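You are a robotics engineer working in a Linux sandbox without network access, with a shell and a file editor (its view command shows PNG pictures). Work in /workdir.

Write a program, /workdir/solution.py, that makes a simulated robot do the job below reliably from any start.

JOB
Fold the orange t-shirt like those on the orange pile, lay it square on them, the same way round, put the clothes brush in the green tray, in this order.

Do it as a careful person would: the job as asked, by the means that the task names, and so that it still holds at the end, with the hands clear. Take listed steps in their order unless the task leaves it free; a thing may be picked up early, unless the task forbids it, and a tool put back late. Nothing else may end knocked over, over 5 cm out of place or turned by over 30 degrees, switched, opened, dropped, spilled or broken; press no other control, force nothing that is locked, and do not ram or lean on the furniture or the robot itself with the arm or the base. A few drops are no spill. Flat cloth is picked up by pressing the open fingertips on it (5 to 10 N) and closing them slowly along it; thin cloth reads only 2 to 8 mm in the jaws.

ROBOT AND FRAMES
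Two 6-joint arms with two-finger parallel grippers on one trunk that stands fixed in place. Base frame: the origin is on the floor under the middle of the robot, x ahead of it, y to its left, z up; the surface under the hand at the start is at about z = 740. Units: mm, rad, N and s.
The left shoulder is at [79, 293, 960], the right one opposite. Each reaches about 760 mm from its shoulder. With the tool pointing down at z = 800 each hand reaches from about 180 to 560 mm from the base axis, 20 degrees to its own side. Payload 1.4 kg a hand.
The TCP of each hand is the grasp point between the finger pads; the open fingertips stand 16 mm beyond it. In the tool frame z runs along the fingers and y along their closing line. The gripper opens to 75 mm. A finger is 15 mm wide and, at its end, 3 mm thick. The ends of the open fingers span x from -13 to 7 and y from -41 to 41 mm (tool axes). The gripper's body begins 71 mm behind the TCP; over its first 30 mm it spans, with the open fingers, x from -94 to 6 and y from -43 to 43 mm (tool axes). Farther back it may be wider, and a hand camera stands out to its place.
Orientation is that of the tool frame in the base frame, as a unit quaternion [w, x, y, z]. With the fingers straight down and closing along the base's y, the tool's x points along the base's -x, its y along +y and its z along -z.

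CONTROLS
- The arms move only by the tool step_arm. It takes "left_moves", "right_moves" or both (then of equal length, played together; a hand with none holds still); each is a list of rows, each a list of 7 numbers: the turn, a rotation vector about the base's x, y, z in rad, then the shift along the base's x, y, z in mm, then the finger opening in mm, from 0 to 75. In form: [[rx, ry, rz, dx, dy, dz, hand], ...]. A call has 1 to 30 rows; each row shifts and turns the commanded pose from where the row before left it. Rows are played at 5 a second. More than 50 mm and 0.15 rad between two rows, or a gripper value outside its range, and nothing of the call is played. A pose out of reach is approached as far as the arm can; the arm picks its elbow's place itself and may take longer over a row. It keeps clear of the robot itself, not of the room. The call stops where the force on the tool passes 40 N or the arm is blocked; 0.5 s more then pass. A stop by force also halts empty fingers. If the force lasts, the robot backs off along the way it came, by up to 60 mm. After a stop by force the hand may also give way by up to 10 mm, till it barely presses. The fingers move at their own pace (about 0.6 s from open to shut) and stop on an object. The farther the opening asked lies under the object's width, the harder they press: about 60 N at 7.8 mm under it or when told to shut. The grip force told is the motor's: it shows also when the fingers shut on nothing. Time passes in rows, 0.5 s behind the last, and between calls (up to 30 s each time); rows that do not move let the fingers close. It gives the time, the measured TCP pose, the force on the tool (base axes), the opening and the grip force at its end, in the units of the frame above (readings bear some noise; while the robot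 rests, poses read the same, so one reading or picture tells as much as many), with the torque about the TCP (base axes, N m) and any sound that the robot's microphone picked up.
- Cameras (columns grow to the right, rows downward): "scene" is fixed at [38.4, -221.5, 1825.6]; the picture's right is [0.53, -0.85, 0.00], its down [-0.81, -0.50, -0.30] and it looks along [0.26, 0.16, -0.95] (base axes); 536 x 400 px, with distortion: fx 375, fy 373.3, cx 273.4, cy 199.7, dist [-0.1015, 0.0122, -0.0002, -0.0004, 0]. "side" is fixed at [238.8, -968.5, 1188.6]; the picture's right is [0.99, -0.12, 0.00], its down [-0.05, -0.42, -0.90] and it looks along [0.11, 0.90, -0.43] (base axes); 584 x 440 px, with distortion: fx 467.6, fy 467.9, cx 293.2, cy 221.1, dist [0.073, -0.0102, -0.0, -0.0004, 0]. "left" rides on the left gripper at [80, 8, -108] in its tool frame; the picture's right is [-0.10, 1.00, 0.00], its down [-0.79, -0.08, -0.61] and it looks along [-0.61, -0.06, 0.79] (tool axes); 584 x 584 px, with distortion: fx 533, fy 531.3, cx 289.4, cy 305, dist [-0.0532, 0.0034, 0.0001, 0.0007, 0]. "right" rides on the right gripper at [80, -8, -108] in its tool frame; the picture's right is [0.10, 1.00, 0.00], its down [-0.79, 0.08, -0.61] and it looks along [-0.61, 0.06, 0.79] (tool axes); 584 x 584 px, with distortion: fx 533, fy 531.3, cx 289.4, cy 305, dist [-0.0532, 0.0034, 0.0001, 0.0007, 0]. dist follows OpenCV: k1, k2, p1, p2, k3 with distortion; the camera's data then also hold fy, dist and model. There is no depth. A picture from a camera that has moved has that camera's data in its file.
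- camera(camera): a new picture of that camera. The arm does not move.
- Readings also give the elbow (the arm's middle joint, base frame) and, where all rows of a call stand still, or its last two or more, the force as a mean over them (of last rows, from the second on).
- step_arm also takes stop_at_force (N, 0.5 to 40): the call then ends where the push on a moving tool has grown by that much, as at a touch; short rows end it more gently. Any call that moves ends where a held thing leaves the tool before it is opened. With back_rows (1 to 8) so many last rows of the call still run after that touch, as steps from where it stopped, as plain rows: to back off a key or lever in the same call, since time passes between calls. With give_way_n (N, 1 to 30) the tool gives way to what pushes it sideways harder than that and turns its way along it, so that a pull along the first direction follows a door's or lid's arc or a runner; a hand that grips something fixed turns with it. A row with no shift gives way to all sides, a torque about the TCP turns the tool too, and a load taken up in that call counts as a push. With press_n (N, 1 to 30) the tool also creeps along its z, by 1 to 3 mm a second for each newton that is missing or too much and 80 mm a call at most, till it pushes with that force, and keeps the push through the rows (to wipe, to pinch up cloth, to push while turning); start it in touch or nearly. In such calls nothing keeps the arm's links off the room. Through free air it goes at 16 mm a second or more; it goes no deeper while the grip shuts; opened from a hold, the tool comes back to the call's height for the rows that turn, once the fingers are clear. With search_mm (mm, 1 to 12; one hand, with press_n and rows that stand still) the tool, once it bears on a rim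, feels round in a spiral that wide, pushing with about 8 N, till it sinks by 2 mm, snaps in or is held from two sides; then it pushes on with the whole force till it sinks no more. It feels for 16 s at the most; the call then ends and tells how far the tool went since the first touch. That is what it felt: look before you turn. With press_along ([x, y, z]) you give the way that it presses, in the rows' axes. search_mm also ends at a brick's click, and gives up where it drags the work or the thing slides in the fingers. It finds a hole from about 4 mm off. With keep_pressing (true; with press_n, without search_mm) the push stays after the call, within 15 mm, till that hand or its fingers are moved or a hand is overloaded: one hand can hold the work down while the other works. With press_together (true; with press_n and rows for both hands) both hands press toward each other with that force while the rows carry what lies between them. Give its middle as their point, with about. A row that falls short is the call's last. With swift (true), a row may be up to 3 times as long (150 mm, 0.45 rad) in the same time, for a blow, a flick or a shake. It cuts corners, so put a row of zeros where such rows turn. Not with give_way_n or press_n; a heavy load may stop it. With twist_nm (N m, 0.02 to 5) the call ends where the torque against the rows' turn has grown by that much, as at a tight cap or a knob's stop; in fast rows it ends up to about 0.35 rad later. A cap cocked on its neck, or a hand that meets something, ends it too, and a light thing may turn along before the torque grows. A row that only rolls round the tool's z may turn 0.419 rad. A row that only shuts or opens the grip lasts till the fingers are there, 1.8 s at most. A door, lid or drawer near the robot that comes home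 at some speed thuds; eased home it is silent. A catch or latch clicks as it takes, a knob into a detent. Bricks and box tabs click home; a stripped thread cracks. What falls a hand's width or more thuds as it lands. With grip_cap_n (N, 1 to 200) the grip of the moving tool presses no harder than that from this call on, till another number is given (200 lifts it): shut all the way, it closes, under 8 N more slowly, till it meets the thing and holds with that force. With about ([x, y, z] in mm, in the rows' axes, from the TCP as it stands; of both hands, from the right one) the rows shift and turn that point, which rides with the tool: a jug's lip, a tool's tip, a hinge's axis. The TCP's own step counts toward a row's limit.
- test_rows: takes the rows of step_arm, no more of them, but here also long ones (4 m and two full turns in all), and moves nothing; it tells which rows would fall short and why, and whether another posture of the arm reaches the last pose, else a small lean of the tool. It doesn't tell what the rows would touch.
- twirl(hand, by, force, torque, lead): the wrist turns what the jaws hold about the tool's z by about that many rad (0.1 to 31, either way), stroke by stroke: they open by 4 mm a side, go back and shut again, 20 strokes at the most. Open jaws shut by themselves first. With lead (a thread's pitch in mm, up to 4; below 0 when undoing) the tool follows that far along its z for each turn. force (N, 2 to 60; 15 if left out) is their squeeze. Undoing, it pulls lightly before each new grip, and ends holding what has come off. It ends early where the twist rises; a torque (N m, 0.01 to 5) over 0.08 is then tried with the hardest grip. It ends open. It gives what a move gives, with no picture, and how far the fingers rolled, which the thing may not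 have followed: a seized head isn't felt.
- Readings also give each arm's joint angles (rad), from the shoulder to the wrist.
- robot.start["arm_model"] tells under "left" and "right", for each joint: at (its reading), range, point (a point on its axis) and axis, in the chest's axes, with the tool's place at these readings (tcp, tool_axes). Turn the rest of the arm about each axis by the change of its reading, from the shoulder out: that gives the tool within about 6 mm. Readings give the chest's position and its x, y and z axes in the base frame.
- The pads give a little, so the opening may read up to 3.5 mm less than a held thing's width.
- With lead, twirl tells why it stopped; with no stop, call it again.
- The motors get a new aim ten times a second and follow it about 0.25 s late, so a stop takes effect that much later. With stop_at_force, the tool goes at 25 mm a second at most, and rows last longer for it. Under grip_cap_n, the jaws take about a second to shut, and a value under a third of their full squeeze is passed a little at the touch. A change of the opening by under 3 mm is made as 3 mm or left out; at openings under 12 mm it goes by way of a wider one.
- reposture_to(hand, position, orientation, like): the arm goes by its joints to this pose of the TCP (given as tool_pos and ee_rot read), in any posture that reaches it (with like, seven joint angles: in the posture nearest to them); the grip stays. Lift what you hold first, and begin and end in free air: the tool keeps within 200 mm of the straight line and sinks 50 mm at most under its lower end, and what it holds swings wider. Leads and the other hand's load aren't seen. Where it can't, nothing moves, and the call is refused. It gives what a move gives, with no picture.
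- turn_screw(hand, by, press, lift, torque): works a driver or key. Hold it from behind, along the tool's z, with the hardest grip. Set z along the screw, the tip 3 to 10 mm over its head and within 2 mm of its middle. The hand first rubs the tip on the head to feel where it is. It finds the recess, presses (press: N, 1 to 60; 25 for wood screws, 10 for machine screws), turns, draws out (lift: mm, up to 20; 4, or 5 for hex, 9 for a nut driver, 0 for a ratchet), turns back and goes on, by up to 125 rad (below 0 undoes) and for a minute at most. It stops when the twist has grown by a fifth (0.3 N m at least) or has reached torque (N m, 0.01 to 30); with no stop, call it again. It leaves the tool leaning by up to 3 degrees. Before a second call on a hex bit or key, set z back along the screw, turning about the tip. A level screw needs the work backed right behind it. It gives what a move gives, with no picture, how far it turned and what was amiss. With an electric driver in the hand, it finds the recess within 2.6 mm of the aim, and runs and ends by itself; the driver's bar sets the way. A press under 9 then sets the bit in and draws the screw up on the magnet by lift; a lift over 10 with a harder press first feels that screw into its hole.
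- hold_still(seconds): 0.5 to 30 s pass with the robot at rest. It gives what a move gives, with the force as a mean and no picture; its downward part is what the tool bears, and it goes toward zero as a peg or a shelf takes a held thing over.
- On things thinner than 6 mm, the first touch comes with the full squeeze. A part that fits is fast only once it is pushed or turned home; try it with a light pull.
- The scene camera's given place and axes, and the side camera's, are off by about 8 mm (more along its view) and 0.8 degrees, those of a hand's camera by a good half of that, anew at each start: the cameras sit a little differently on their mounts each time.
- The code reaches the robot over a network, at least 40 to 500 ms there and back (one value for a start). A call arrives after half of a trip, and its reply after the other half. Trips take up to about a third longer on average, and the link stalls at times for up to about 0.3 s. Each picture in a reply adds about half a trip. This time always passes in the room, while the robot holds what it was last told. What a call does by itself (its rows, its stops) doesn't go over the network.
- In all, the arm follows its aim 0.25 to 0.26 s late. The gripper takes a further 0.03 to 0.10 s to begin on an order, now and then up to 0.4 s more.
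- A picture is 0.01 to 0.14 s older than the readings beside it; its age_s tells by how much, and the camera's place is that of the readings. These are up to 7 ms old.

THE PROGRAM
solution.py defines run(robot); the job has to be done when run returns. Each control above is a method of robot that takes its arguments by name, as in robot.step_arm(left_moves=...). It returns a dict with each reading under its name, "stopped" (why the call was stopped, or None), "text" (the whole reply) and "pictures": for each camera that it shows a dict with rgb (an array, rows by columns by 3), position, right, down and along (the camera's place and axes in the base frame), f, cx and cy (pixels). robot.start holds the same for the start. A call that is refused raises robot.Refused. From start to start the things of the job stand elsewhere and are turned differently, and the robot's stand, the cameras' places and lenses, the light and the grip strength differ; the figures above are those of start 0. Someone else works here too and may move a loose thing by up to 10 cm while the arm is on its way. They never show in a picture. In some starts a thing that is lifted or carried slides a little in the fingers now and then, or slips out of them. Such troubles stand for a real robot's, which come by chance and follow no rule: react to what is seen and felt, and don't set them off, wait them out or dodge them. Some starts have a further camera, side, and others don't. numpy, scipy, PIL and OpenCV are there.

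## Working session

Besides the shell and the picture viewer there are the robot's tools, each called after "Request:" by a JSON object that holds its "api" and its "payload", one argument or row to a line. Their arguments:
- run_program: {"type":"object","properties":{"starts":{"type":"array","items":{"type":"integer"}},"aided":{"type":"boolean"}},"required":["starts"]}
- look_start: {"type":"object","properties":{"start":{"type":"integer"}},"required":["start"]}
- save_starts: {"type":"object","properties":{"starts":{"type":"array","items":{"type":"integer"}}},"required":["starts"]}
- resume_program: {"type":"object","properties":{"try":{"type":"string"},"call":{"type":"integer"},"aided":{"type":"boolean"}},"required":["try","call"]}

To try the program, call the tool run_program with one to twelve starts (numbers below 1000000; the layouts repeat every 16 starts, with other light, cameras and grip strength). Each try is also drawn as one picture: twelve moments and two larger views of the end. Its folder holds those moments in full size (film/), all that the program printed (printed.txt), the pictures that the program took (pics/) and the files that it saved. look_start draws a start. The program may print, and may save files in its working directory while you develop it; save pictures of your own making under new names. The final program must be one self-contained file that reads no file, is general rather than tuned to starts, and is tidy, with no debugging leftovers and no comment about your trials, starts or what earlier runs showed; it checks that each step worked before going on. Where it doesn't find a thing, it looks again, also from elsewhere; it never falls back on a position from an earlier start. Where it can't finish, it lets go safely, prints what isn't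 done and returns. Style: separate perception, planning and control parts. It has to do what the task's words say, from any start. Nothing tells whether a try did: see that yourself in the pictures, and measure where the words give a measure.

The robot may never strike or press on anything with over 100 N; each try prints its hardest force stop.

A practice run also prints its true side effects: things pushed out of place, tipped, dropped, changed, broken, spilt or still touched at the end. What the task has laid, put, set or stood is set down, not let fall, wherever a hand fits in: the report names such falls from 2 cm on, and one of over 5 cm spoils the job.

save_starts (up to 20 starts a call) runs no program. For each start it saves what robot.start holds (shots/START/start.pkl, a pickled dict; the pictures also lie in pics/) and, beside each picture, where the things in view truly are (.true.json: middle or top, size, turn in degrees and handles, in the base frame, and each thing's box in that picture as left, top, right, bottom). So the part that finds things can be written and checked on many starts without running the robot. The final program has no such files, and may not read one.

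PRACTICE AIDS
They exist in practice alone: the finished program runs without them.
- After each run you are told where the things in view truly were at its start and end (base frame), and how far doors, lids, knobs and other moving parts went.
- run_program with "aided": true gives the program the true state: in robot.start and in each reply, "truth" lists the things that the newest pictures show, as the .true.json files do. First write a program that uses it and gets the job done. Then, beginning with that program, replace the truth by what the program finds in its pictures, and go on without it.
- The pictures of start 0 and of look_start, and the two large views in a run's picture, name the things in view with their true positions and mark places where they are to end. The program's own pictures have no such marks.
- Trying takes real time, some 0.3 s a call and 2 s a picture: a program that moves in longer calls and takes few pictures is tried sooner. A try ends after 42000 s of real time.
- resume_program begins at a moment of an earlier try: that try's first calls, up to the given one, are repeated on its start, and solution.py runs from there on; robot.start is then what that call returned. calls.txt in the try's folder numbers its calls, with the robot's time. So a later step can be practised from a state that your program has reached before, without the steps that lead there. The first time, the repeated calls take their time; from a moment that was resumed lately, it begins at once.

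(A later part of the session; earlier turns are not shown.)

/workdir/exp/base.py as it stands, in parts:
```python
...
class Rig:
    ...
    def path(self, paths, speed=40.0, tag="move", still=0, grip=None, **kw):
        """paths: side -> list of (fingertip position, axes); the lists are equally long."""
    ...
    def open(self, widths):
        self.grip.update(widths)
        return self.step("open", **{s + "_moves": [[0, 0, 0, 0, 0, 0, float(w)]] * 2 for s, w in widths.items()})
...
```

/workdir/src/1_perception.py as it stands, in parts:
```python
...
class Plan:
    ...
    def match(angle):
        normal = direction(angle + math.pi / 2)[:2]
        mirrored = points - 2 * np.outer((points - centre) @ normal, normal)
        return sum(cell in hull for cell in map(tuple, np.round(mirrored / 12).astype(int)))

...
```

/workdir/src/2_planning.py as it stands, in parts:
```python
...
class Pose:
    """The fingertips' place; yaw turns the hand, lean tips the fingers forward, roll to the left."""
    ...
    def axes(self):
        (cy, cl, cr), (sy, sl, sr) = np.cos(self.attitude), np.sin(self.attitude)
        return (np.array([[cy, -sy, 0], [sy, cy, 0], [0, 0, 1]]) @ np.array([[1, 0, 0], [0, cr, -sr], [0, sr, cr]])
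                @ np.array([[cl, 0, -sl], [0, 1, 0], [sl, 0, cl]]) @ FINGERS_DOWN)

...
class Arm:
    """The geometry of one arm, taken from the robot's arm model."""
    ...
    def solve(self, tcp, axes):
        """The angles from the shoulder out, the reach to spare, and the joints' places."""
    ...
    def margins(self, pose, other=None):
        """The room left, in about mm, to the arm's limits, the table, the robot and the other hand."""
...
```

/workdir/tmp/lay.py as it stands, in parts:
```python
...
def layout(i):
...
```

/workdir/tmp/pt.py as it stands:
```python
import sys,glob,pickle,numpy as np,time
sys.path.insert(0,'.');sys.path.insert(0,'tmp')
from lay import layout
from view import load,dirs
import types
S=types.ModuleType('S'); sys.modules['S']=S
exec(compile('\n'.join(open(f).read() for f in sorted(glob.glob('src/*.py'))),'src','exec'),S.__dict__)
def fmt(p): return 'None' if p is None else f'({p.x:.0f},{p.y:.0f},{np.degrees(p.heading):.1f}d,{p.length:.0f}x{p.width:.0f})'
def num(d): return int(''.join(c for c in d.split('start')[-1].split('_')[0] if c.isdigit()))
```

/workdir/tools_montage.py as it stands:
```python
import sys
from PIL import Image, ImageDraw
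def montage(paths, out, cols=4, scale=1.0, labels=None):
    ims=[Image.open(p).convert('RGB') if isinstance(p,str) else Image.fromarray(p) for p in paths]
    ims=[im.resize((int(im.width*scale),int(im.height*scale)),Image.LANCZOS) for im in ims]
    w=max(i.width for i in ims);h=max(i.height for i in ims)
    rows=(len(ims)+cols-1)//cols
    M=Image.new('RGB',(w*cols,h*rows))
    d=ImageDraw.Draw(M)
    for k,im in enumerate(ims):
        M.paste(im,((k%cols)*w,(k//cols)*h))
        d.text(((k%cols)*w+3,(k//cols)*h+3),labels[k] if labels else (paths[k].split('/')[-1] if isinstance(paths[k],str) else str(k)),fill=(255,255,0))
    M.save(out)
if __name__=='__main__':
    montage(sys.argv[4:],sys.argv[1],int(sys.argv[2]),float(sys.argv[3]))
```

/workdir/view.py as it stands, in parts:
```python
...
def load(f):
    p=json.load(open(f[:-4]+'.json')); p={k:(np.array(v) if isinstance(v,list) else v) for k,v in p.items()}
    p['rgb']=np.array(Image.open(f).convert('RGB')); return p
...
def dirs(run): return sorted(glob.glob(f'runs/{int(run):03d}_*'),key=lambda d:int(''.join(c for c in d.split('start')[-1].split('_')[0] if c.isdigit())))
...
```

```bash
cd /workdir && ls runs/025_start94 runs/025_start94/film; cat runs/025_start94/printed.txt | head; grep -n "slide\|NOTE" runs/025_start94/log.txt | cut -c1-260; grep -ri "leant" runs/*/ -l | head; cat runs/025_start94/calls.txt | sed -n 1,12p | cut -c1-200
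```

```text
runs/025_start94:
calls.txt
film
film.png
log.txt
pics
printed.txt
solution.py

runs/025_start94/film:
00_0s.png
01_18s.png
02_45s.png
03_63s.png
04_85s.png
05_114s.png
06_141s.png
07_167s.png
08_194s.png
09_233s.png
10_293s.png
11_311s.png
20:[12] travel<approach<slide<stack_shirt t=24.6 cpu=0.1 | l16 [539 240 774] [-46  10   0] F=[1 1 2] w=0.0 | r16 [278  28 775] [-7 -8 -1] F=[-3 -1  1] w=0.0
21:[13] camera scene disturbed<approach<slide<stack_shirt
25:[14] slide<slide<stack_shirt t=26.5 cpu=0.1 | l1 [538 238 748] [-45  10   0] F=[1 1 1] w=0.0 | r1 [276  28 747] [-7 -9 -1] F=[-4 -5  4] w=0.0
26:[15] grip<press<slide<slide<stack_shirt t=28.8 cpu=0.0 | l7 [538 238 743] [-45  10   0] F=[0 0 7] w=0.0 | r7 [276  28 746] [-7 -9 -1] F=[ 0 -2  6] w=0.0
27:[16] grip<press<slide<slide<stack_shirt t=30.3 cpu=0.0 | l3 [538 238 743] [-45  10   0] F=[0 0 6] w=0.0 | r3 [276  28 746] [-7 -9 -1] F=[ 0 -2  7] w=0.0
28:[17] slide<slide<stack_shirt t=37.2 cpu=0.0 | l30 [356 250 744] [44 13 -2] F=[ 5  2 11] w=0.0 | r30 [534 -35 742] [81 15 -1] F=[-7 -4  5] w=0.0
29:[18] slide<slide<stack_shirt t=38.3 cpu=0.0 | l1 [356 250 744] [44 13 -2] F=[4 1 8] w=0.0 | r1 [534 -35 743] [81 15 -1] F=[-7 -4  6] w=0.0
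30:[19] rise<slide<slide<stack_shirt t=39.8 cpu=0.0 | l3 [337 249 810] [43 10  0] F=[ 1 -1 -2] w=0.0 | r3 [539 -33 807] [81 18 -4] F=[ 2  2 -2] w=0.0
31:[20] travel<find_garment<slide<stack_shirt t=45.2 cpu=0.0 | l21 [262 334 960] [10  5  0] F=[ 0  0 -2] w=0.0 | r21 [ 227 -419  960] [-35   5   0] F=[ 2 -1  2] w=0.0
32:[21] camera scene find_garment<slide<stack_shirt
90:[57] travel<approach<slide<stack_shirt t=155.4 cpu=0.2 | l22 [413 267 774] [-90  10   0] F=[0 0 2] w=74.8 | r22 [413  30 776] [ 6 10  0] F=[-1 -1  2] w=0.0
91:[58] camera scene disturbed<approach<slide<stack_shirt
95:[59] slide<slide<stack_shirt t=157.3 cpu=0.2 | l1 [413 266 747] [-90  10   0] F=[-3  0  2] w=74.8 | r1 [413  28 748] [ 6 10  0] F=[1 3 3] w=0.0
96:[60] grip<press<slide<slide<stack_shirt t=159.5 cpu=0.0 | l7 [413 266 745] [-90  10   0] F=[-4  0  7] w=74.6 | r7 [412  27 747] [ 6 10  0] F=[-1  0  6] w=0.0
97:[61] grip<press<slide<slide<stack_shirt t=161.0 cpu=0.0 | l3 [413 266 745] [-90  10   0] F=[-5  0  7] w=74.6 | r3 [412  27 747] [ 6 10  0] F=[-1  1  7] w=0.0
98:[62] slide<slide<stack_shirt t=167.2 cpu=0.0 | l26 [240 179 745] [-21 -22   0] F=[-2  3  5] w=74.8 | r26 [478  81 748] [74 20 -3] F=[4 1 5] w=0.0
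99:      NOTE the left forearm leant on something, up to 15 N
100:[63] rise<slide<slide<stack_shirt t=168.7 cpu=0.0 | l3 [240 179 811] [-21 -22   0] F=[ 0  0 -1] w=74.8 | r3 [484  88 811] [76 24 -5] F=[ 0 -2 -3] w=0.0
101:      NOTE the left forearm leant on something, up to 6 N
102:[64] travel<find_garment<slide<stack_shirt t=170.0 cpu=0.0 | l21 [241 177 864] [-21 -22   0] F=[ 0 -1 -2] w=74.8 | r21 [483  90 846] [76 26 -5] F=[-1 -2 -2] w=0.0
103:      NOTE right hand out of reach, approached as far as the arm can: row 2 (row 2: the arm would meet the other arm; short by 20.0 mm and 0.017 rad)
104:[65] travel<find_garment<slide<stack_shirt t=174.8 cpu=0.0 | l19 [262 334 961] [10  5  0] F=[-2  0 -2] w=74.8 | r19 [ 225 -418  961] [-35   5   0] F=[-1  1 -2] w=0.0
105:[66] camera scene find_garment<slide<stack_shirt
runs/007_start32/log.txt
runs/009_start48/log.txt
runs/025_start94/log.txt
1 3.6 s step_arm
2 3.9 s camera
3 4.8 s camera
4 9.1 s step_arm
5 11.5 s step_arm
6 13.0 s step_arm
7 14.5 s step_arm
8 16.5 s step_arm
9 18.4 s step_arm
10 18.7 s camera
11 20.4 s step_arm
12 24.6 s step_arm
```

```bash
cd /workdir/tmp && python3 -c "
import os
os.chdir('/workdir')
import sys; sys.path.insert(0,'tmp')
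sys.argv=['x']+[str(i) for i in range(16)]
exec(open('tmp/t_plan.py').read())
" | grep -v "fold \["
```

```text
0 (477,35,-178.1d,381x296) cw (492,20,-90.0d,381x296) slide 8 [-57  19   3] [-21  10   0] [31 10  0] [67 18 -3]
   lw (437,20,-20.0d,381x150) 8 [-90  10   0] [-6 10  0] [-20   3   0] [63 17 -2] hold [-110   34    0] [70 34  0]
   half [8, 8, 7, 8] beyond 149 [-108   59    9] [70 59  0] [-73  59  18] [ 88  48 -17] [-73  43  18] [94 31 29] cpu 0.7
1 (527,85,-178.1d,381x296) cw (482,70,-90.0d,381x296) slide 8 [-50  28   6] [-16  10   0] [38 10  0] [72 20 -4]
   lw (482,70,-20.0d,381x150) 8 [-90  10   0] [-3 10  0] [-20  10   0] [67 32 -6] hold [-110   34    0] [70 34  0]
   half [8, 8, 8, 7] beyond 150 [-110   53   27] [70 59  0] [-80  60  21] [ 90  53 -21] [-80  43  18] [91 35 -2] cpu 1.0
2 (477,85,-178.1d,381x296) cw (477,70,-90.0d,381x296) slide 8 [-51  16   2] [-14  10   0] [38 10  0] [74 18 -4]
   lw (432,70,-20.0d,381x150) 7 [-90  10   0] [-1 10  0] [-20   0   0] [69 22 -3] hold [-110   34    0] [70 34  0]
   half [8, 8, 8, 7] beyond 149 [-107   57   14] [70 59  0] [-81  59  18] [ 90  54 -19] [-81  43  18] [90 36 -4] cpu 0.8
3 (577,185,-178.1d,381x296) cw (532,170,-90.0d,381x296) slide 8 [-38  37   8] [-9 15  3] [50 10  0] [ 77  41 -14]
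   lw (532,80,-10.0d,381x150) 8 [-90  10   0] [-6 24  5] [-10  10   0] [ 73  42 -20] hold [-100   34    0] [80 34  0]
   half [8, 8, 8, 59] beyond 149 [-96  58  12] [80 59  0] [-82  60  30] [ 93  58 -35] [-83  43  18] [ 97  43 -18] cpu 1.3
4 (577,-15,-178.1d,381x296) cw (532,-30,-90.0d,381x296) slide 8 [-59  42  17] [-29  10   0] [28 10  0] [58 23 -5]
   lw (532,-30,0.0d,381x150) 8 [-90  10   0] [-24  10   0] [ 0 10  0] [65 36 -9] hold [-90  34   0] [90 34  0]
   half [8, 6, 7, 8] beyond 110 [-90  59   0] [90 59  0] [-63  89  65] [ 83  47 -27] [-83  45  24] [85 34  9] cpu 1.7
5 (477,35,-178.1d,381x296) cw (492,20,-90.0d,381x296) slide 8 [-57  19   3] [-21  10   0] [31 10  0] [67 18 -3]
   lw (437,20,-20.0d,381x150) 8 [-90  10   0] [-6 10  0] [-20   3   0] [63 17 -2] hold [-110   34    0] [70 34  0]
   half [8, 8, 8, 8] beyond 149 [-108   59    9] [70 59  0] [-83  62  30] [ 83  52 -17] [-84  43  18] [85 33  9] cpu 0.7
6 (577,85,-178.1d,381x296) cw (532,70,-90.0d,381x296) slide 8 [-49  40  10] [-19  10   0] [39 10  0] [69 30 -9]
   lw (532,70,-10.0d,381x150) 8 [-90  10   0] [-10  11   0] [-10  10   0] [ 69  42 -16] hold [-100   34    0] [80 34  0]
   half [8, 8, 8, 8] beyond 130 [-97  59  13] [80 59  0] [-81  67  65] [ 82  58 -29] [-95  43  18] [ 85  43 -18] cpu 1.3
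7 (477,185,-178.1d,381x296) cw (432,170,-90.0d,381x296) slide 8 [-37  14   1] [-3 10  0] [51 10  0] [85 21 -5]
   lw (432,140,-20.0d,381x150) 8 [-90  10   0] [ 7 10  0] [-20   0   0] [77 32 -6] hold [-110   34    0] [70 34  0]
   half [8, 8, 8, 31] beyond 150 [-100   55   15] [70 59  0] [-80  59  18] [ 98  58 -17] [-80  43  18] [ 99  42 -18] cpu 0.8
8 (427,35,-178.1d,381x296) cw (457,20,-90.0d,381x296) slide 7 [-58  10   0] [-18   0  -1] [30 10  0] [70 10  0]
   lw (402,20,-20.0d,381x150) 7 [-90  10   0] [-4 10  0] [-21 -13   0] [66 10  0] hold [-110   34    0] [70 34  0]
   half [8, 8, 8, 7] beyond 149 [-109   59    5] [70 59  0] [-90  60  25] [ 79  52 -11] [-90  43  18] [81 33 10] cpu 0.6
9 (577,135,-178.1d,381x296) cw (532,120,-90.0d,381x296) slide 8 [-43  38   9] [-14  10   0] [44 10  0] [ 73  35 -11]
   lw (532,60,-10.0d,381x150) 8 [-90  10   0] [-9 17  3] [-10  10   0] [ 70  42 -14] hold [-100   34    0] [80 34  0]
   half [8, 8, 8, 27] beyond 149 [-98  59  13] [80 59  0] [-83  60  26] [ 93  58 -29] [-84  43  18] [ 95  42 -18] cpu 1.3
10 (527,35,-178.1d,381x296) cw (497,20,-90.0d,381x296) slide 8 [-56  30   7] [-22  10   0] [32 10  0] [66 19 -4]
   lw (482,20,-20.0d,381x150) 8 [-90  10   0] [-8 10  0] [-20  10   0] [62 26 -4] hold [-110   34    0] [70 34  0]
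   half [8, 8, 8, 7] beyond 139 [-100   55    4] [70 59  0] [-89  62  59] [ 81  54 -22] [-91  43  18] [82 37 -9] cpu 1.1
11 (527,135,-178.1d,381x296) cw (482,120,-90.0d,381x296) slide 8 [-44  26   5] [-11  10   0] [44 10  0] [77 24 -6]
   lw (482,120,-20.0d,381x150) 8 [-90  10   0] [ 1 10  0] [-20  10   0] [71 39 -8] hold [-110   34    0] [70 34  0]
   half [8, 8, 8, 26] beyond 150 [-103   55   20] [70 59  0] [-86  59  18] [ 91  57 -19] [-86  43  18] [ 93  42 -17] cpu 0.9
12 (527,35,-178.1d,381x296) cw (497,20,-90.0d,381x296) slide 8 [-56  30   7] [-22  10   0] [32 10  0] [66 19 -4]
   lw (482,20,-20.0d,381x150) 8 [-90  10   0] [-8 10  0] [-20  10   0] [62 26 -4] hold [-110   34    0] [70 34  0]
   half [8, 8, 8, 7] beyond 140 [-98  53   3] [70 59  0] [-85  63  52] [ 84  52 -23] [-86  43  18] [84 35 -2] cpu 1.1
13 (477,135,-178.1d,381x296) cw (447,120,-90.0d,381x296) slide 8 [-44  15   1] [-8 10  0] [44 10  0] [80 18 -3]
   lw (432,120,-20.0d,381x150) 7 [-90  10   0] [ 4 10  0] [-20   0   0] [74 29 -5] hold [-110   34    0] [70 34  0]
   half [8, 8, 8, 20] beyond 150 [-102   56   15] [70 59  0] [-86  59  18] [ 91  57 -17] [-86  43  18] [ 92  41 -16] cpu 0.8
14 (427,135,-178.1d,381x296) cw (442,120,-90.0d,381x296) slide 7 [-44  10   0] [-6 -2  0] [44 10  0] [82 17 -3]
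   lw (387,120,-20.0d,381x150) 7 [-90  10   0] [ 6 10  0] [-20 -19   0] [76 21 -3] hold [-110   34    0] [70 34  0]
   half [8, 8, 8, 7] beyond 150 [-104   55   12] [70 59  0] [-80  59  18] [ 94  55 -14] [-81  43  11] [95 37 -8] cpu 0.8
15 (477,-15,-178.1d,381x296) cw (507,-30,-90.0d,381x296) slide 8 [-63  23   4] [-27  10   0] [25 10  0] [61 18 -3]
   lw (452,-30,-20.0d,381x150) 8 [-90  10   0] [-12  10   0] [-20  10   0] [58 14 -1] hold [-110   34    0] [70 34  0]
   half [8, 8, 7, 8] beyond 140 [-109   59    7] [70 59  0] [-86  64  54] [ 82  45 -18] [-86  43  18] [82 33 18] cpu 1.0
```

View /workdir/runs/025_start94/film/07_167s.png

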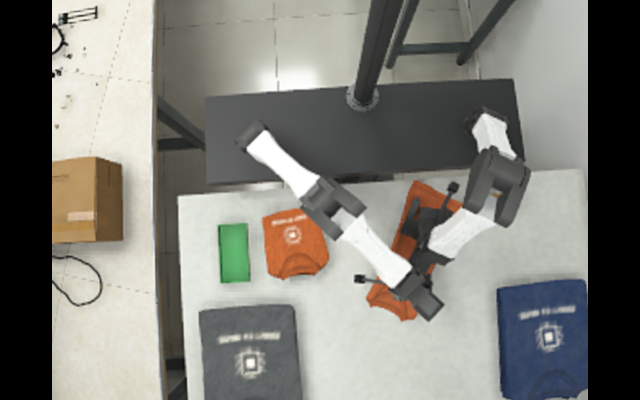

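```bash
cd /workdir && grep -B2 -A1 "leant" runs/007_start32/log.txt runs/009_start48/log.txt | cut -c1-300; python3 - <<'E'
import sys; sys.path.insert(0,'tmp')
from pt import *
np.set_printoptions(suppress=True,precision=0,linewidth=200)
st=pickle.load(open('shots/14/start.pkl','rb'))
arms={s:S.Arm(st['arm_model'][s],np.array(st['chest position'])) for s in S.SIDES}
a=arms['left']
print(a.base,a.offset,a.upper,a.fore,a.link,a.wrist,np.degrees(a.middle),np.degrees(a.play))
for tip,att in [([240,179,745],[-21,-22,0]),([240,179,811],[-21,-22,0]),([262,160,745],[-21,-13,0]),([292,180,745],[-20,0,0])]:
    p=S.Pose(np.array(tip,float),*np.radians(att))
    ang,spare,j=a.solve(p.tcp,p.axes)
    print(np.degrees(ang),spare); print(j); print(p.balls); print(a.margins(p))
E
```

```text
runs/007_start32/log.txt-[5] pinch t=19.3 | r tip=[312.1 114.8 741.1] F=[-2 -5 10] w=0.0
runs/007_start32/log.txt-[6] move t=22.1 | l tip=[635.8  32.6 900.4] err=[ -8  92 -31] 5d F=[ 5 -2 -2] w=3.9 | r tip=[311.5   8.2 907.1] err=[ -6  78 -25] 1d F=[ 0  1 -1] w=0.0
runs/007_start32/log.txt:      NOTE left hand out of reach, approached as far as the arm can: row 10 (row 10: the arm is stretched; short by 18.0 mm and 0.017 rad) / the left forearm leant on something, up to 6 N
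runs/007_start32/log.txt-[9] move t=23.2 | l tip=[637.5  29.7 905.7] err=[  -2 -125  149] 7d F=[0 0 0] w=3.9 | r tip=[3.135e+02 8.000e-01 9.115e+02] err=[   3 -144  156] 2d F=[ 0  0 -2] w=0.0
--
runs/009_start48/log.txt-[24] lift t=88.6 | l tip=[551.   39.  954.5] err=[-15   3 -17] 4d F=[ 6 -2  2] w=3.8 | r tip=[438.6  24.  956.8] err=[ -8 -11 -15] 3d F=[-2 -2 -2] w=3.3
runs/009_start48/log.txt-[26] carry t=94.5 | l tip=[ 515.9  -66.4 1001.7] err=[ 49 172   4] 50d F=[ 7 -7  3] w=3.6 | r tip=[ 467.7 -170.7  999.3] err=[-50 178 -12] 95d F=[0 0 3] w=3.0
runs/009_start48/log.txt:      NOTE right hand out of reach, approached as far as the arm can: row 24 (row 24: joint 6 at its end (1 is at the shoulder); short by 9.0 mm and 0.087 rad) / the right forearm leant on something, up to 5 N
runs/009_start48/log.txt-[27] carry t=95.3 | l tip=[ 509.6  -73.8 1002.2] err=[ 42 164   4] 45d F=[ 6 -6  3] w=3.6 | r tip=[ 468.1 -171.4  999.2] err=[-49 178 -12] 95d F=[2 0 0] w=3.0
[ 60. 300. 960.] 20.041207548448764 264.00123105773577 252.29106206919025 73.99841320717364 [ -44.    0. -166.] [15. 75. 14.  0.  0.] [101.  84.  86.  86. 116.]
[ 40. 100.  61.  -3.  -8.] 184.70874425392566
[[  77.  290.  960.]
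 [ 226.  206. 1161.]
 [ 366.  126.  966.]
 [ 342.  140.  898.]
 [ 246.  177.  760.]]
[[214. 189. 890.]
 [357. 167. 806.]
 [334. 110. 806.]
 [291. 193. 835.]
 [269. 135. 835.]
 [331. 144. 869.]
 [345. 139. 906.]]
[179. 234. 263. 205. 133. 288. 376. 119.  55.  55.  84.  84.  95. 128. 100. 255. 264. 185. 196. 220. 230.   7. 167. 144. 101.  79. 118. 131.]
[30. 98. 74. -3. -8.] 176.9655502311361
[[  77.  290.  960.]
 [ 193.  224. 1188.]
 [ 366.  126. 1032.]
 [ 342.  140.  964.]
 [ 246.  177.  826.]]
[[214. 189. 956.]
 [357. 167. 872.]
 [334. 110. 872.]
 [291. 193. 901.]
 [269. 135. 901.]
 [331. 144. 935.]
 [345. 139. 972.]]
[171. 234. 298. 213.  90. 288. 376. 185. 121. 121. 150. 150. 161. 194. 100. 255. 264. 185. 196. 220. 230.  49. 167. 145. 104.  83. 129. 153.]
[ 36. 102.  55.  -2. -10.] 191.13959785258976
[[  77.  290.  960.]
 [ 210.  209. 1173.]
 [ 354.  121.  985.]
 [ 340.  130.  913.]
 [ 265.  159.  761.]]
[[215. 178. 884.]
 [368. 152. 823.]
 [346.  94. 823.]
 [299. 179. 840.]
 [277. 121. 840.]
 [334. 132. 882.]
 [342. 129. 921.]]
[185. 234. 277. 199. 157. 291. 369. 113.  72.  72.  89.  89. 108. 143. 108. 272. 282. 198. 211. 228. 233.   7. 178. 156. 109.  87. 121. 132.]
[ 28. 112.  40.   0.  -6.] 228.47564035072622
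[[  78.  291.  960.]
 [ 187.  237. 1194.]
 [ 333.  165. 1001.]
 [ 333.  165.  927.]
 [ 292.  180.  761.]]
[[217. 207. 869.]
 [380. 181. 844.]
 [358. 123. 844.]
 [308. 207. 844.]
 [287. 149. 844.]
 [333. 165. 896.]
 [333. 165. 936.]]
[222. 234. 308. 163. 207. 299. 382.  98.  93.  93.  93.  93. 122. 158.  92. 271. 277. 195. 203. 212. 208.   7. 190. 168. 118.  97. 122. 128.]
```

```bash
cd /workdir && cat > tmp/armgap.py <<'E'
import re
from pt import *
from scipy.spatial.distance import cdist
def skeleton(arm,p):
    j=arm.solve(p.tcp,p.axes)[2]
    return np.concatenate([np.linspace(j[1],j[2],12),np.linspace(j[2],j[3],4)[1:],np.linspace(j[3],j[3]+p.axes[:,2]*60,4)[1:]])
if __name__=='__main__':
  for run in sys.argv[1:]:
    for d in dirs(run):
        n=num(d); st=pickle.load(open(f'shots/{n%16}/start.pkl','rb'))
        arms={s:S.Arm(st['arm_model'][s],np.array(st['chest position'])) for s in S.SIDES}
        cur={}; best={}
        for l in open(d+'/log.txt'):
            for s,a,b in re.findall(r'\| ([lr])\d+ \[([-\d ]+)\] \[([-\d ]+)\]',l):
                cur['left' if s=='l' else 'right']=S.Pose(np.array(a.split(),float),*np.radians(np.array(b.split(),float)))
            if len(cur)==2 and ' t=' in l:
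                A,B=[skeleton(arms[s],cur[s]) for s in S.SIDES]
                D=cdist(A,B); k=re.match(r'\[\d+\] (\S+)',l)[1]; k='slide' if 'slide' in k else 'lay' if 'lay' in k else 'fold' if 'fold' in k else 'other'
                if D.min()<best.get(k,(1e9,))[0]: best[k]=(round(D.min()),*map(int,np.unravel_index(D.argmin(),D.shape)),l.split()[0])
        print(n,n%16,{k:v for k,v in best.items() if v[0]<200})
E
python3 tmp/armgap.py 025 024
```

```text
81 1 {'lay': (146, 17, 17, '[72]')}
82 2 {'slide': (176, 11, 8, '[63]'), 'lay': (141, 17, 17, '[71]')}
83 3 {'slide': (188, 17, 17, '[63]'), 'lay': (166, 17, 17, '[71]')}
84 4 {'slide': (160, 13, 7, '[63]'), 'lay': (147, 17, 17, '[70]')}
85 5 {'lay': (161, 17, 17, '[72]')}
86 6 {'slide': (199, 13, 9, '[66]'), 'lay': (173, 17, 17, '[74]')}
87 7 {'slide': (174, 11, 11, '[63]'), 'lay': (158, 17, 17, '[72]')}
93 13 {'slide': (174, 11, 10, '[63]'), 'lay': (166, 17, 17, '[70]')}
94 14 {'slide': (113, 11, 12, '[64]'), 'lay': (151, 17, 17, '[71]')}
95 15 {'slide': (148, 11, 6, '[64]'), 'lay': (150, 17, 17, '[71]')}
99 3 {'slide': (194, 17, 17, '[71]'), 'lay': (136, 17, 17, '[79]')}
103 7 {'slide': (180, 11, 11, '[64]'), 'lay': (167, 17, 17, '[72]')}
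67 3 {'slide': (194, 17, 17, '[62]'), 'lay': (160, 17, 17, '[77]')}
68 4 {'slide': (159, 13, 7, '[69]'), 'lay': (147, 17, 17, '[76]')}
69 5 {'slide': (196, 12, 7, '[64]'), 'lay': (157, 17, 17, '[71]')}
71 7 {'slide': (172, 11, 11, '[60]'), 'lay': (168, 17, 17, '[68]')}
72 8 {'slide': (91, 11, 7, '[64]'), 'lay': (150, 17, 17, '[71]')}
73 9 {'lay': (156, 17, 17, '[69]')}
74 10 {'slide': (198, 12, 7, '[63]'), 'lay': (145, 17, 17, '[70]')}
75 11 {'lay': (154, 17, 17, '[71]')}
76 12 {'lay': (146, 17, 17, '[70]')}
77 13 {'slide': (169, 11, 11, '[63]'), 'lay': (160, 17, 17, '[72]')}
78 14 {'slide': (134, 11, 12, '[61]'), 'lay': (148, 17, 17, '[69]')}
79 15 {'slide': (143, 11, 5, '[64]'), 'lay': (141, 17, 17, '[72]')}
```

```bash
cd /workdir
python3 an.py 025 84,86 | grep -v "o1.0\|o0.7 *$\|o0.69 *$\|o0.7[12] *$" | cut -c1-260; python3 an.py 024 68 | cut -c1-260 | tail -8; grep "lay_on_pile\|inspect" runs/025_start84/log.txt | cut -c1-250; cat pk.py
```

```text
== 84 calr z774 6,46 
   -93d 390x296 hem -194,148,-198,25 cuff 106,84,113,222 neck 178,-10 z762 o0.69 P 6.1/3.4 z742/741 
   -91d 386x146 hem -191,12,-201,-24 cuff 91,55,120,-40 neck 179,-11 z766 o0.47 
   -15d 391x148 hem -184,21,-196,-23 cuff 99,57,123,-35 neck 184,-9 z766 o0.48 | pile e=-10,-13 -0d 183x168 z771 STOP(pinch) P 7.6/6.5 z749/744 
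   collar [  3. -39.] true 79,-36 o0.23 
   collar [ -4.5 -33. ] true 67,-32 o0.23 NOTE(right hand out of reach, approached as ) 
   collar [  0.  -34.5] true 76,-34 o0.24 NOTE(right hand out of reach, approached as ) 
   collar [  0.  -28.5] true 75,-37 o0.24 overhang 41 STOP(carry_brush) 
   END c -14,-10 neck 72,-33 hem 41,-30,62,-88 zh 790,785,798,797 top 824 o0.26 corners 75,76 -89,78 -85,-59 77,-82
== 86 calr z774 9,-4 
   -92d 393x298 hem -189,156,-198,22 cuff 99,75,113,232 neck 184,5 z762 o0.71 P 4.5/1.2 z738/738 P 3.3 z738 
   -91d 392x154 hem -195,19,-200,-40 cuff 83,44,104,-44 neck 182,12 z768 o0.48 
   -16d 389x168 hem -187,40,-191,-51 cuff 87,45,110,-43 neck 188,14 z772 o0.5 | pile e=-6,3 -0d 186x175 z771 STOP(pinch) P 5.7/6.6 z746/735 
   collar [1.5 7.5] true 86,6 o0.28 
   collar [-7.5  9. ] true 75,7 o0.27 
   collar [-1.5 -4.5] true 80,-4 o0.28 overhang 25 
   END c -16,1 neck 81,-4 hem 70,77,74,-29 zh 785,786,789,798 top 817 o0.31 corners -88,83 -96,-74 53,-112 58,105
   -94d 387x295 hem -194,156,-203,-144 cuff 97,-214,113,227 neck 185,-4 z747 o1.0 call z755 5,-8 calr z743 8,8 STOP(pinch) P 2.9/3.4 z742/741 
   -88d 385x196 hem -177,111,-193,-13 cuff 108,16,135,146 neck 177,-88 z761 o0.68 
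   -96d 387x295 hem -202,148,-199,24 cuff 94,97,101,230 neck 178,5 z761 o0.68 P 1.9/4.1 z743/740 P 3.7 z743 
   -94d 379x154 hem -193,17,-201,-52 cuff 79,45,121,-59 neck 180,4 z768 o0.49 
   -16d 391x158 hem -186,26,-199,-56 cuff 90,49,122,-55 neck 186,0 z764 o0.5 | pile e=-5,-6 -0d 186x166 z771 P 7.6/7.1 z749/744 
   collar [  4.5 -28.5] true 88,-27 o0.23 NOTE(right hand out of reach, approached as ) 
   collar [-1.5 -6. ] true 82,-8 o0.24 overhang 10 
   END c -12,3 neck 79,-2 hem 71,7,72,-45 zh 794,791,791,809 top 817 o0.27 corners 80,90 -91,82 -88,-71 63,-83
[66] camera scene find_pile<lay_on_pile<inspect<stack_shirt
[67] hang<travel<approach<take<lay_on_pile<inspec t=181.6 cpu=0.2 | l22 [532  43 778] [-105   34    2] F=[-9  3  1] w=74.9 | r22 [511 -37 781] [75 34  1] F=[0 1 2] w=74.9
[68] camera scene disturbed<approach<take<lay_on_pile<inspect<
[69] hang<pinch<take<lay_on_pile<inspect<stack_sh t=183.3 cpu=0.1 | l1 [534  45 754] [-106   34    3] F=[-7  3  3] w=74.9 | r1 [512 -35 753] [75 34  1] F=[0 1 2] w=74.9
[70] pinch<take<lay_on_pile<inspect<stack_shirt t=186.6 cpu=0.0 STOP=stopped in row 8 (left hand): the held thing left the tool; the commanded pose is now the  | l19 [537  38 753] [-105   37    4] F=[-6  3  4] w=46.0 | r19 [529 -29 748] [75 38 -2] F=
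[71] pinch<take<lay_on_pile<inspect<stack_shirt t=194.9 cpu=0.0 | l13 [535  38 749] [-105   41    4] F=[-4  3 17] w=7.6 | r13 [524 -25 744] [76 42 -4] F=[-4 -4 16] w=6.5
[72] hang<unload<lay_on_pile<inspect<stack_shirt t=196.3 cpu=0.0 | l2 [536  46 756] [-105   38    4] F=[ 7 -1  0] w=7.6 | r2 [512 -36 750] [75 38 -2] F=[-1  0  0] w=6.5
[73] haul<lay_on_pile<inspect<stack_shirt t=200.1 cpu=0.1 | l14 [532  49 997] [-103   58   14] F=[-9 -1 -3] w=7.2 | r14 [506 -42 994] [75 58  0] F=[-1  3 -3] w=6.5
[74] haul<lay_on_pile<inspect<stack_shirt t=206.3 cpu=0.7 | l23 [ 550 -309  998] [-58  97  64] F=[ 2 -2  1] w=7.2 | r23 [ 564 -399  997] [ 80  48 -26] F=[-5  4 -3] w=6.5
[75] haul<lay_on_pile<inspect<stack_shirt t=212.2 cpu=0.0 | l25 [ 400 -332  818] [-82  51  33] F=[ 2 -2  3] w=6.8 | r25 [ 411 -421  798] [84 34  8] F=[ 6 -3 -1] w=6.5
[76] camera scene lay_on_pile<inspect<stack_shirt
[77] haul<lay_on_pile<inspect<stack_shirt t=218.8 cpu=0.8 | l22 [ 518 -329  988] [-61  96  65] F=[0 0 2] w=6.8 | r22 [ 550 -420  992] [ 80  44 -23] F=[ 5 -3  2] w=6.5
[78] haul<lay_on_pile<inspect<stack_shirt t=224.4 cpu=0.0 | l24 [ 389 -330  818] [-74  51  26] F=[-2  7  4] w=6.8 | r24 [ 415 -413  803] [91 31 14] F=[0 0 2] w=6.1
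[79] camera scene lay_on_pile<inspect<stack_shirt
[80] haul<lay_on_pile<inspect<stack_shirt t=230.0 cpu=0.8 | l20 [ 515 -327  969] [-67  87  64] F=[-6  7  2] w=6.8 | r20 [ 548 -420  969] [ 81  43 -19] F=[-2  2 -2] w=6.1
[81] haul<lay_on_pile<inspect<stack_shirt t=235.5 cpu=0.0 | l23 [ 394 -329  818] [-74  52  28] F=[0 6 4] w=6.5 | r23 [ 416 -407  799] [90 32 14] F=[ 2 -2  2] w=6.1
[82] camera scene lay_on_pile<inspect<stack_shirt
[83] haul<lay_on_pile<inspect<stack_shirt t=241.0 cpu=0.9 | l21 [ 485 -331  945] [-82  65  55] F=[ 2 -5  1] w=6.5 | r21 [ 515 -416  946] [ 81  42 -11] F=[ 6 -4  2] w=6.1
[84] haul<lay_on_pile<inspect<stack_shirt t=243.3 cpu=0.0 | l7 [ 516 -339  997] [-58 100  65] F=[-6  7  0] w=6.5 | r7 [ 547 -420  993] [ 80  43 -24] F=[ 5 -3  1] w=6.1
[85] haul<lay_on_pile<inspect<stack_shirt t=249.0 cpu=0.0 | l24 [ 389 -331  819] [-75  52  29] F=[-2  8  4] w=6.5 | r24 [ 413 -403  802] [90 33 15] F=[ 0 -1  1] w=5.3
[86] camera scene lay_on_pile<inspect<stack_shirt
[87] grip<lay_on_pile<inspect<stack_shirt t=251.2 cpu=0.0 | l2 [ 384 -329  815] [-76  51  28] F=[-1  2  2] w=29.6 | r2 [ 410 -402  801] [91 33 15] F=[-4  2  1] w=30.0
[88] hang<lay_on_pile<inspect<stack_shirt t=253.1 cpu=0.0 | l5 [ 351 -310  873] [-78  47  19] F=[ 4 -8  1] w=29.6 | r5 [ 395 -430  874] [89 23  9] F=[ 4 -1  0] w=30.0
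[89] hang<travel<lay_on_pile<inspect<stack_shirt t=258.5 cpu=0.0 | l23 [262 338 961] [11  5  0] F=[-1 -2 -2] w=29.6 | r23 [ 228 -417  961] [-35   5   0] F=[-2  1 -2] w=30.0
[90] camera scene lay_on_pile<inspect<stack_shirt
[91] travel<inspect<stack_shirt t=261.8 cpu=0.1 | l8 [261 336 959] [10  5  0] F=[0 1 1] w=29.6 | r8 [ 389 -382  989] [ 4  1 -2] F=[-3  0 -1] w=74.5
[92] camera right inspect<stack_shirt
"""pk.py RUN [starts]: bare pile | packet (scene) | packet (hand), top-down in the true pile's frame, with its rectangle and 25 mm margins"""
import sys,os,re,ast,numpy as np,cv2
from view import load,proj,dirs,pictures
from tools_montage import montage
sys.path.insert(0,'tmp'); from lay import layout
S=int(os.environ.get('S',300)); K=int(os.environ.get('K',2)); H=150
def grid(f,pc,F,z,off=(0,0)):
    a,b=np.meshgrid(np.linspace(H,-H,S),np.linspace(H,-H,S),indexing='ij')
    P=np.dstack([pc+np.dstack([a+off[0],b+off[1]])@F,a*0+z]); p=load(f); uv=proj(p,P).astype(np.float32)
    return cv2.remap(p['rgb'],uv[...,0],uv[...,1],cv2.INTER_CUBIC)
def px(a,b): return int((H-b)/2/H*S),int((H-a)/2/H*S)
def deco(im,pts=()):
    im=im.copy(); cv2.rectangle(im,px(99.5,90),px(-99.5,-90),(0,0,255),1)
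    for q in pts: cv2.circle(im,px(*q),2,(0,255,255),-1)
    return im
def logo(im):
    f=im.astype(np.float32); pale=f[...,2]/np.maximum(f[...,0],1); m=np.zeros(pale.shape,bool); c=S//2; m[c-int(S*.17):c+int(S*.2),c-int(S*.17):c+int(S*.17)]=1
    b=cv2.GaussianBlur((pale-np.median(pale[m]))*m,(0,0),14*S/2/H); r,k=np.unravel_index(b.argmax(),b.shape); return np.array([H-r*2*H/S,H-k*2*H/S])
ims=[];lab=[]
for d in dirs(sys.argv[1]):
    n=int(d.split('start')[-1])
    if sys.argv[2:] and str(n) not in sys.argv[2].split(','): continue
    pl=layout(n%16)['folded orange t-shirt']; pc=np.array(pl['centre'][:2]); th=np.radians(pl['yaw']+90); F=np.array([[np.cos(th),np.sin(th)],[-np.sin(th),np.cos(th)]])
    P=pictures(d); T=[ast.literal_eval(l) for l in open(d+'/log.txt') if l.startswith('{')]
    bare=[f for k,c,w,f in P if c=='scene' and w.startswith('find_pile')]
    cov=[f for k,c,w,f in P if c=='scene' and w.startswith('lay_on_pile')]
    if not bare or not cov: continue
    off=logo(grid(bare[-1],pc,F,781))-[-22,0]
    pts=(np.array(T[-1]['corners']+[T[-1]['neck']]+T[-1]['own_corners'][:2])[:,:2]-pc)@F.T if T else ()
    if os.environ.get('BARE'): ims.append(deco(grid(bare[-1],pc,F,781,off))); lab.append(f'{n} {off.round()}')
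    ims.append(deco(grid(cov[-1],pc,F,797,off),pts)); lab.append(str(n))
    h=[f for k,c,w,f in P if c=='right' and w.startswith('inspect')]
    if h: 
        im=grid(h[-1],pc,F,800); o=logo(im)-logo(grid(cov[-1],pc,F,808,off)); ims.append(deco(grid(h[-1],pc,F,800,o),pts)); lab.append(str(n))
montage(ims,'tmp/a.png',int(os.environ.get('C',6)),1,lab)
```

```bash
cd /workdir && python3 pk.py 025
```

```text
(no output)
```

View /workdir/tmp/a.png

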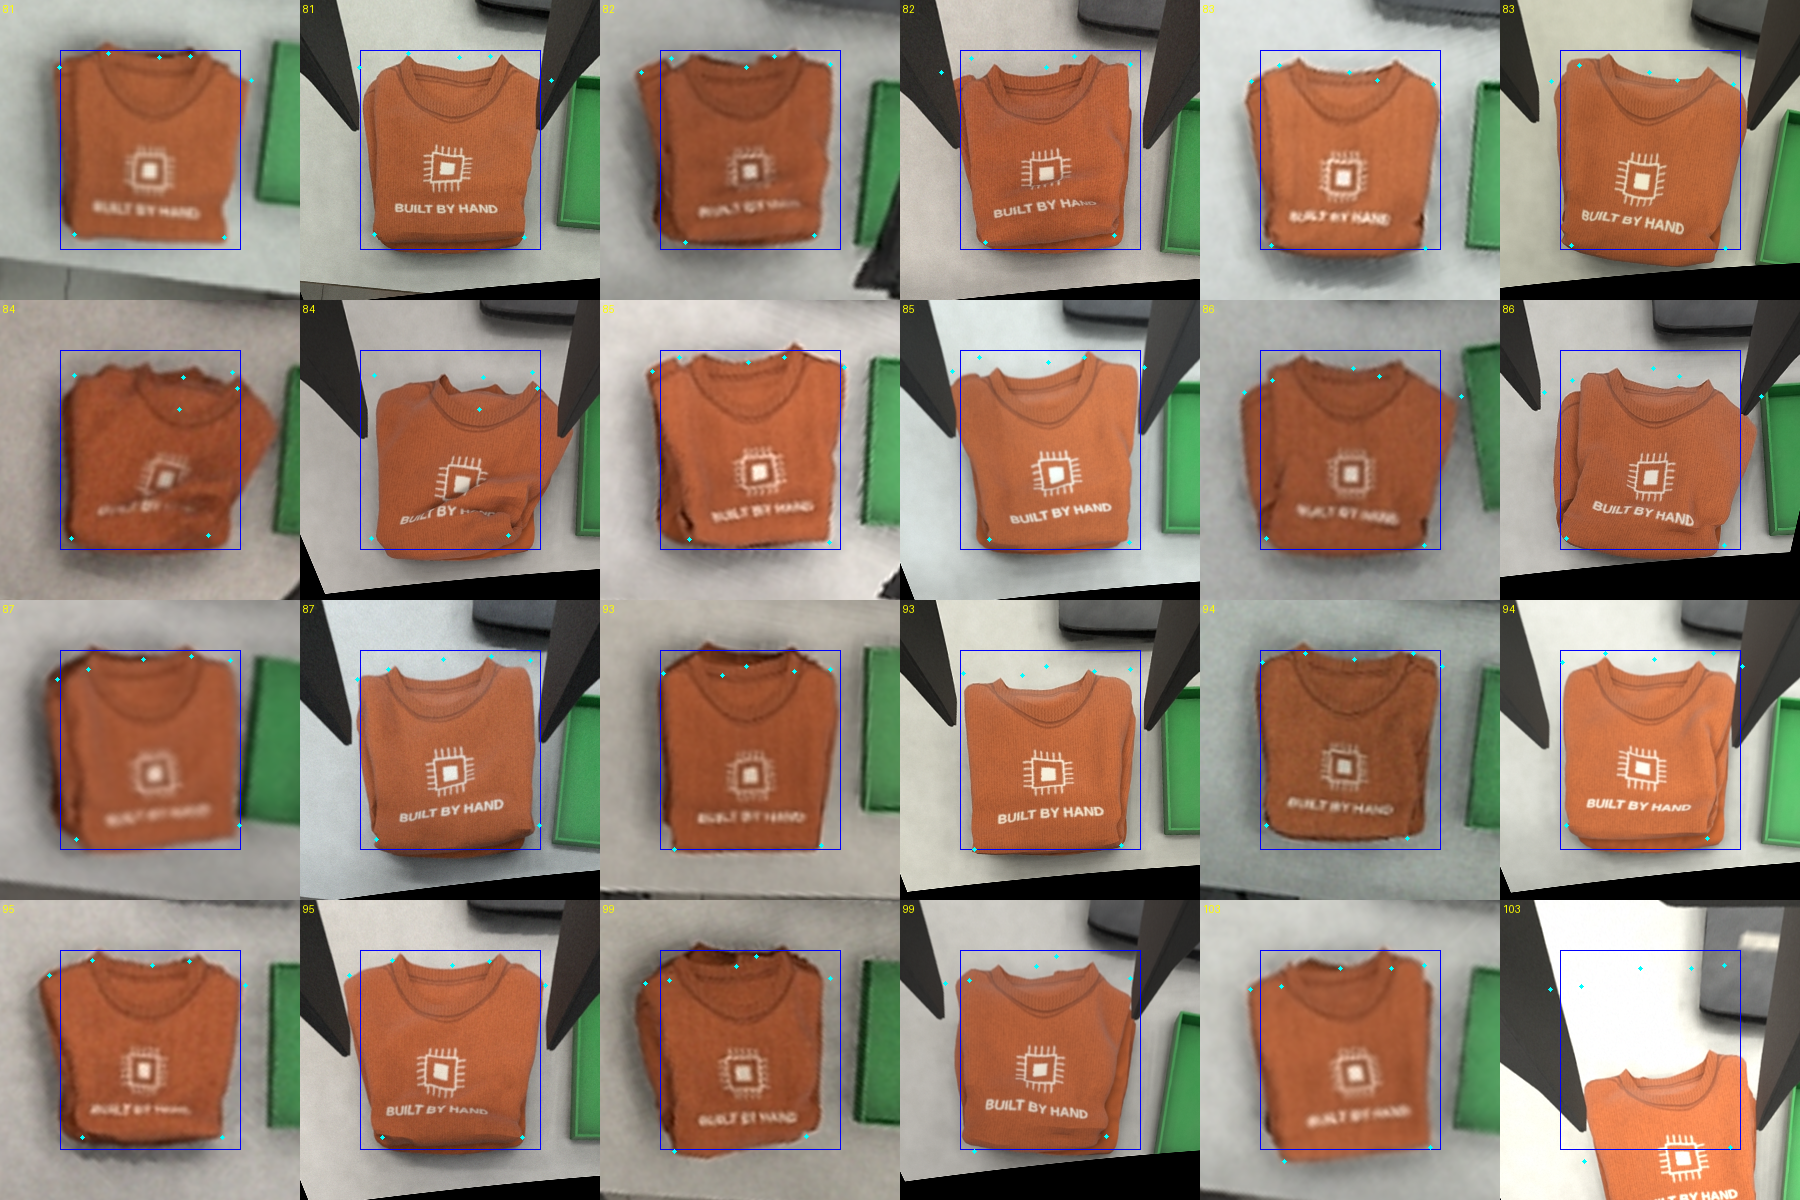

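```bash
cd /workdir && for n in 81 93 84; do grep "^{" runs/025_start$n/log.txt | tail -1; done; python3 - <<'E'
import sys; sys.path.insert(0,'tmp')
from lay import layout
L=layout(1)
for k in L:
    if 'shirt' in k: print(L[k])
E
python3 an.py 025 | grep END | cut -c1-200; cat view.py
```

```text
{'name': 'orange shop t-shirt', 'centre': [413.0, -275.0, 793.0], 'corners': [[487.0, -171.0, 773.0], [323.0, -206.0, 797.0], [338.0, -356.0, 803.0], [497.0, -363.0, 799.0]], 'top_z': 813.0, 'own_corners': [[507.0, -218.0, 791.0], [514.0, -300.0, 788.0], [446.0, -232.0, 790.0], [444.0, -336.0, 797.0]], 'lies_open': 0.27, 'neck': [509.0, -269.0, 791.0]}
{'name': 'orange shop t-shirt', 'centre': [378.0, -222.0, 794.0], 'corners': [[463.0, -133.0, 798.0], [287.0, -147.0, 804.0], [294.0, -294.0, 798.0], [470.0, -300.0, 795.0]], 'top_z': 814.0, 'own_corners': [[462.0, -192.0, 787.0], [467.0, -264.0, 786.0], [426.0, -186.0, 794.0], [417.0, -261.0, 795.0]], 'lies_open': 0.27, 'neck': [471.0, -216.0, 783.0]}
{'name': 'orange shop t-shirt', 'centre': [465.0, -373.0, 795.0], 'corners': [[546.0, -280.0, 780.0], [383.0, -292.0, 787.0], [398.0, -428.0, 801.0], [562.0, -437.0, 793.0]], 'top_z': 824.0, 'own_corners': [[521.0, -388.0, 790.0], [547.0, -444.0, 785.0], [512.0, -361.0, 798.0], [535.0, -377.0, 797.0]], 'lies_open': 0.26, 'neck': [553.0, -389.0, 787.0]}
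{'name': 'orange shop t-shirt', 'centre': [512.0, 85.0, 742.0], 'corners': [[712.0, 242.0, 743.0], [403.0, 311.0, 743.0], [419.0, -149.0, 743.0], [722.0, -59.0, 742.0]], 'top_z': 748.0, 'own_corners': [[722.0, -59.0, 742.0], [712.0, 242.0, 743.0], [403.0, 311.0, 743.0], [419.0, -149.0, 743.0]], 'lies_open': 1.0, 'neck': [332.0, 79.0, 742.0], 'box': [-23, 208, 139, 446]}
{'name': 'folded orange t-shirt', 'centre': [416.0, -271.0, 770.0], 'size': [180.0, 199.0, 20.0], 'yaw': -83.0, 'tilt': 0, 'foot_top_z': [760.0, 781.0]}
{'name': 'folded orange t-shirt', 'centre': [424.0, -273.0, 750.0], 'size': [180.0, 199.0, 20.0], 'yaw': -86.0, 'tilt': 0, 'foot_top_z': [737.0, 762.0]}
   END c -3,-4 neck 93,-9 hem 97,42,94,-41 zh 791,788,790,797 top 813 o0.27 corners 83,91 -84,76 -88,-75 69,-101
   END c -7,2 neck 83,3 hem 92,79,94,-25 zh 782,788,785,798 top 819 o0.25 corners 78,108 -93,64 -85,-64 85,-80
   END c -16,1 neck 77,1 hem 84,70,69,-28 zh 788,788,793,803 top 816 o0.28 corners 68,98 -96,79 -98,-75 65,-84
   END c -14,-10 neck 72,-33 hem 41,-30,62,-88 zh 790,785,798,797 top 824 o0.26 corners 75,76 -89,78 -85,-59 77,-82
   END c -3,-4 neck 87,1 hem 93,70,92,-35 zh 787,789,786,794 top 817 o0.27 corners 78,97 -90,61 -92,-79 82,-94
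   END c -16,1 neck 81,-4 hem 70,77,74,-29 zh 785,786,789,798 top 817 o0.31 corners -88,83 -96,-74 53,-112 58,105
   END c -6,-1 neck 90,6 hem 80,62,94,-42 zh 789,788,795,799 top 816 o0.28 corners 71,92 -90,73 -75,-89 90,-81
   END c -10,-1 neck 83,4 hem 74,28,78,-44 zh 787,786,794,795 top 814 o0.27 corners 77,87 -100,76 -95,-71 81,-80
   END c -2,2 neck 90,-4 hem 96,45,96,-63 zh 787,786,789,797 top 818 o0.27 corners 87,87 -75,84 -89,-58 83,-93
   END c -6,3 neck 85,-2 hem 89,57,88,-40 zh 786,788,786,790 top 817 o0.27 corners -88,68 -87,-72 64,-95 75,101
   END c -10,15 neck 83,13 hem 70,80,94,-7 zh 785,786,791,802 top 819 o0.27 corners 66,105 -102,75 -86,-56 72,-80
   END c -16,2 neck 82,9 hem 64,69,82,-41 zh 787,786,785,794 top 814 o0.28 corners 61,99 -112,65 -98,-81 85,-75
"""view.py RUN [idx=-1] [cols] : top-down rectified scene pictures of every start of a run"""
import sys,glob,json,numpy as np,cv2
from PIL import Image
from tools_montage import montage
def load(f):
    p=json.load(open(f[:-4]+'.json')); p={k:(np.array(v) if isinstance(v,list) else v) for k,v in p.items()}
    p['rgb']=np.array(Image.open(f).convert('RGB')); return p
def proj(p,P):
    d=P-p['position']; x=d@p['right']/(d@p['along']); y=d@p['down']/(d@p['along'])
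    k1,k2,p1,p2,k3=p['dist']; r2=x*x+y*y; s=1+k1*r2+k2*r2*r2+k3*r2**3
    return np.stack([p['f']*(x*s+2*p1*x*y+p2*(r2+2*x*x))+p['cx'],p['fy']*(y*s+p1*(r2+2*y*y)+2*p2*x*y)+p['cy']],-1)
def top(f,xr=(720,200),yr=(300,-480),step=2.0,z=745):
    p=load(f)
    X,Y=np.meshgrid(np.arange(xr[0],xr[1],-step),np.arange(yr[0],yr[1],-step),indexing='ij')
    uv=proj(p,np.stack([X,Y,X*0+z],-1)).astype(np.float32)
    im=cv2.remap(p['rgb'],uv[...,0],uv[...,1],cv2.INTER_CUBIC)
    for x in range(0,1000,100):
        for y in range(-700,700,100):
            r,c=int((xr[0]-x)/step),int((yr[0]-y)/step)
            if 0<=r<im.shape[0] and 0<=c<im.shape[1]: cv2.circle(im,(c,r),2 if (y==0 and x==500) else 1,(0,0,255),-1)
    return im
def dirs(run): return sorted(glob.glob(f'runs/{int(run):03d}_*'),key=lambda d:int(''.join(c for c in d.split('start')[-1].split('_')[0] if c.isdigit())))
if __name__=='__main__':
    idx=[int(i) for i in (sys.argv[2] if len(sys.argv)>2 else '-1').split(',')]
    ims=[];lab=[]
    for d in dirs(sys.argv[1]):
        fs=sorted(glob.glob(d+'/pics/*scene.png'))
        for i in idx:
            if -len(fs)<=i<len(fs): ims.append(top(fs[i]));lab.append(d[9:]+' '+fs[i].split('/')[-1][:3])
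    montage(ims,'tmp/a.png',int(sys.argv[3]) if len(sys.argv)>3 else 4,1,lab)
def pictures(d):
    """(call, camera, where, file) for every picture that the program took"""
    import re
    calls=re.findall(r'^\[(\d+)\] camera (\w+) (.*)$',open(d+'/log.txt').read(),re.M)
    fs=[f for f in sorted(glob.glob(d+'/pics/*.png')) if '/000_' not in f]
    return [(int(k),c,w,f) for (k,c,w),f in zip(calls,fs[len(fs)-len(calls):] if len(fs)>len(calls) else fs)]
```

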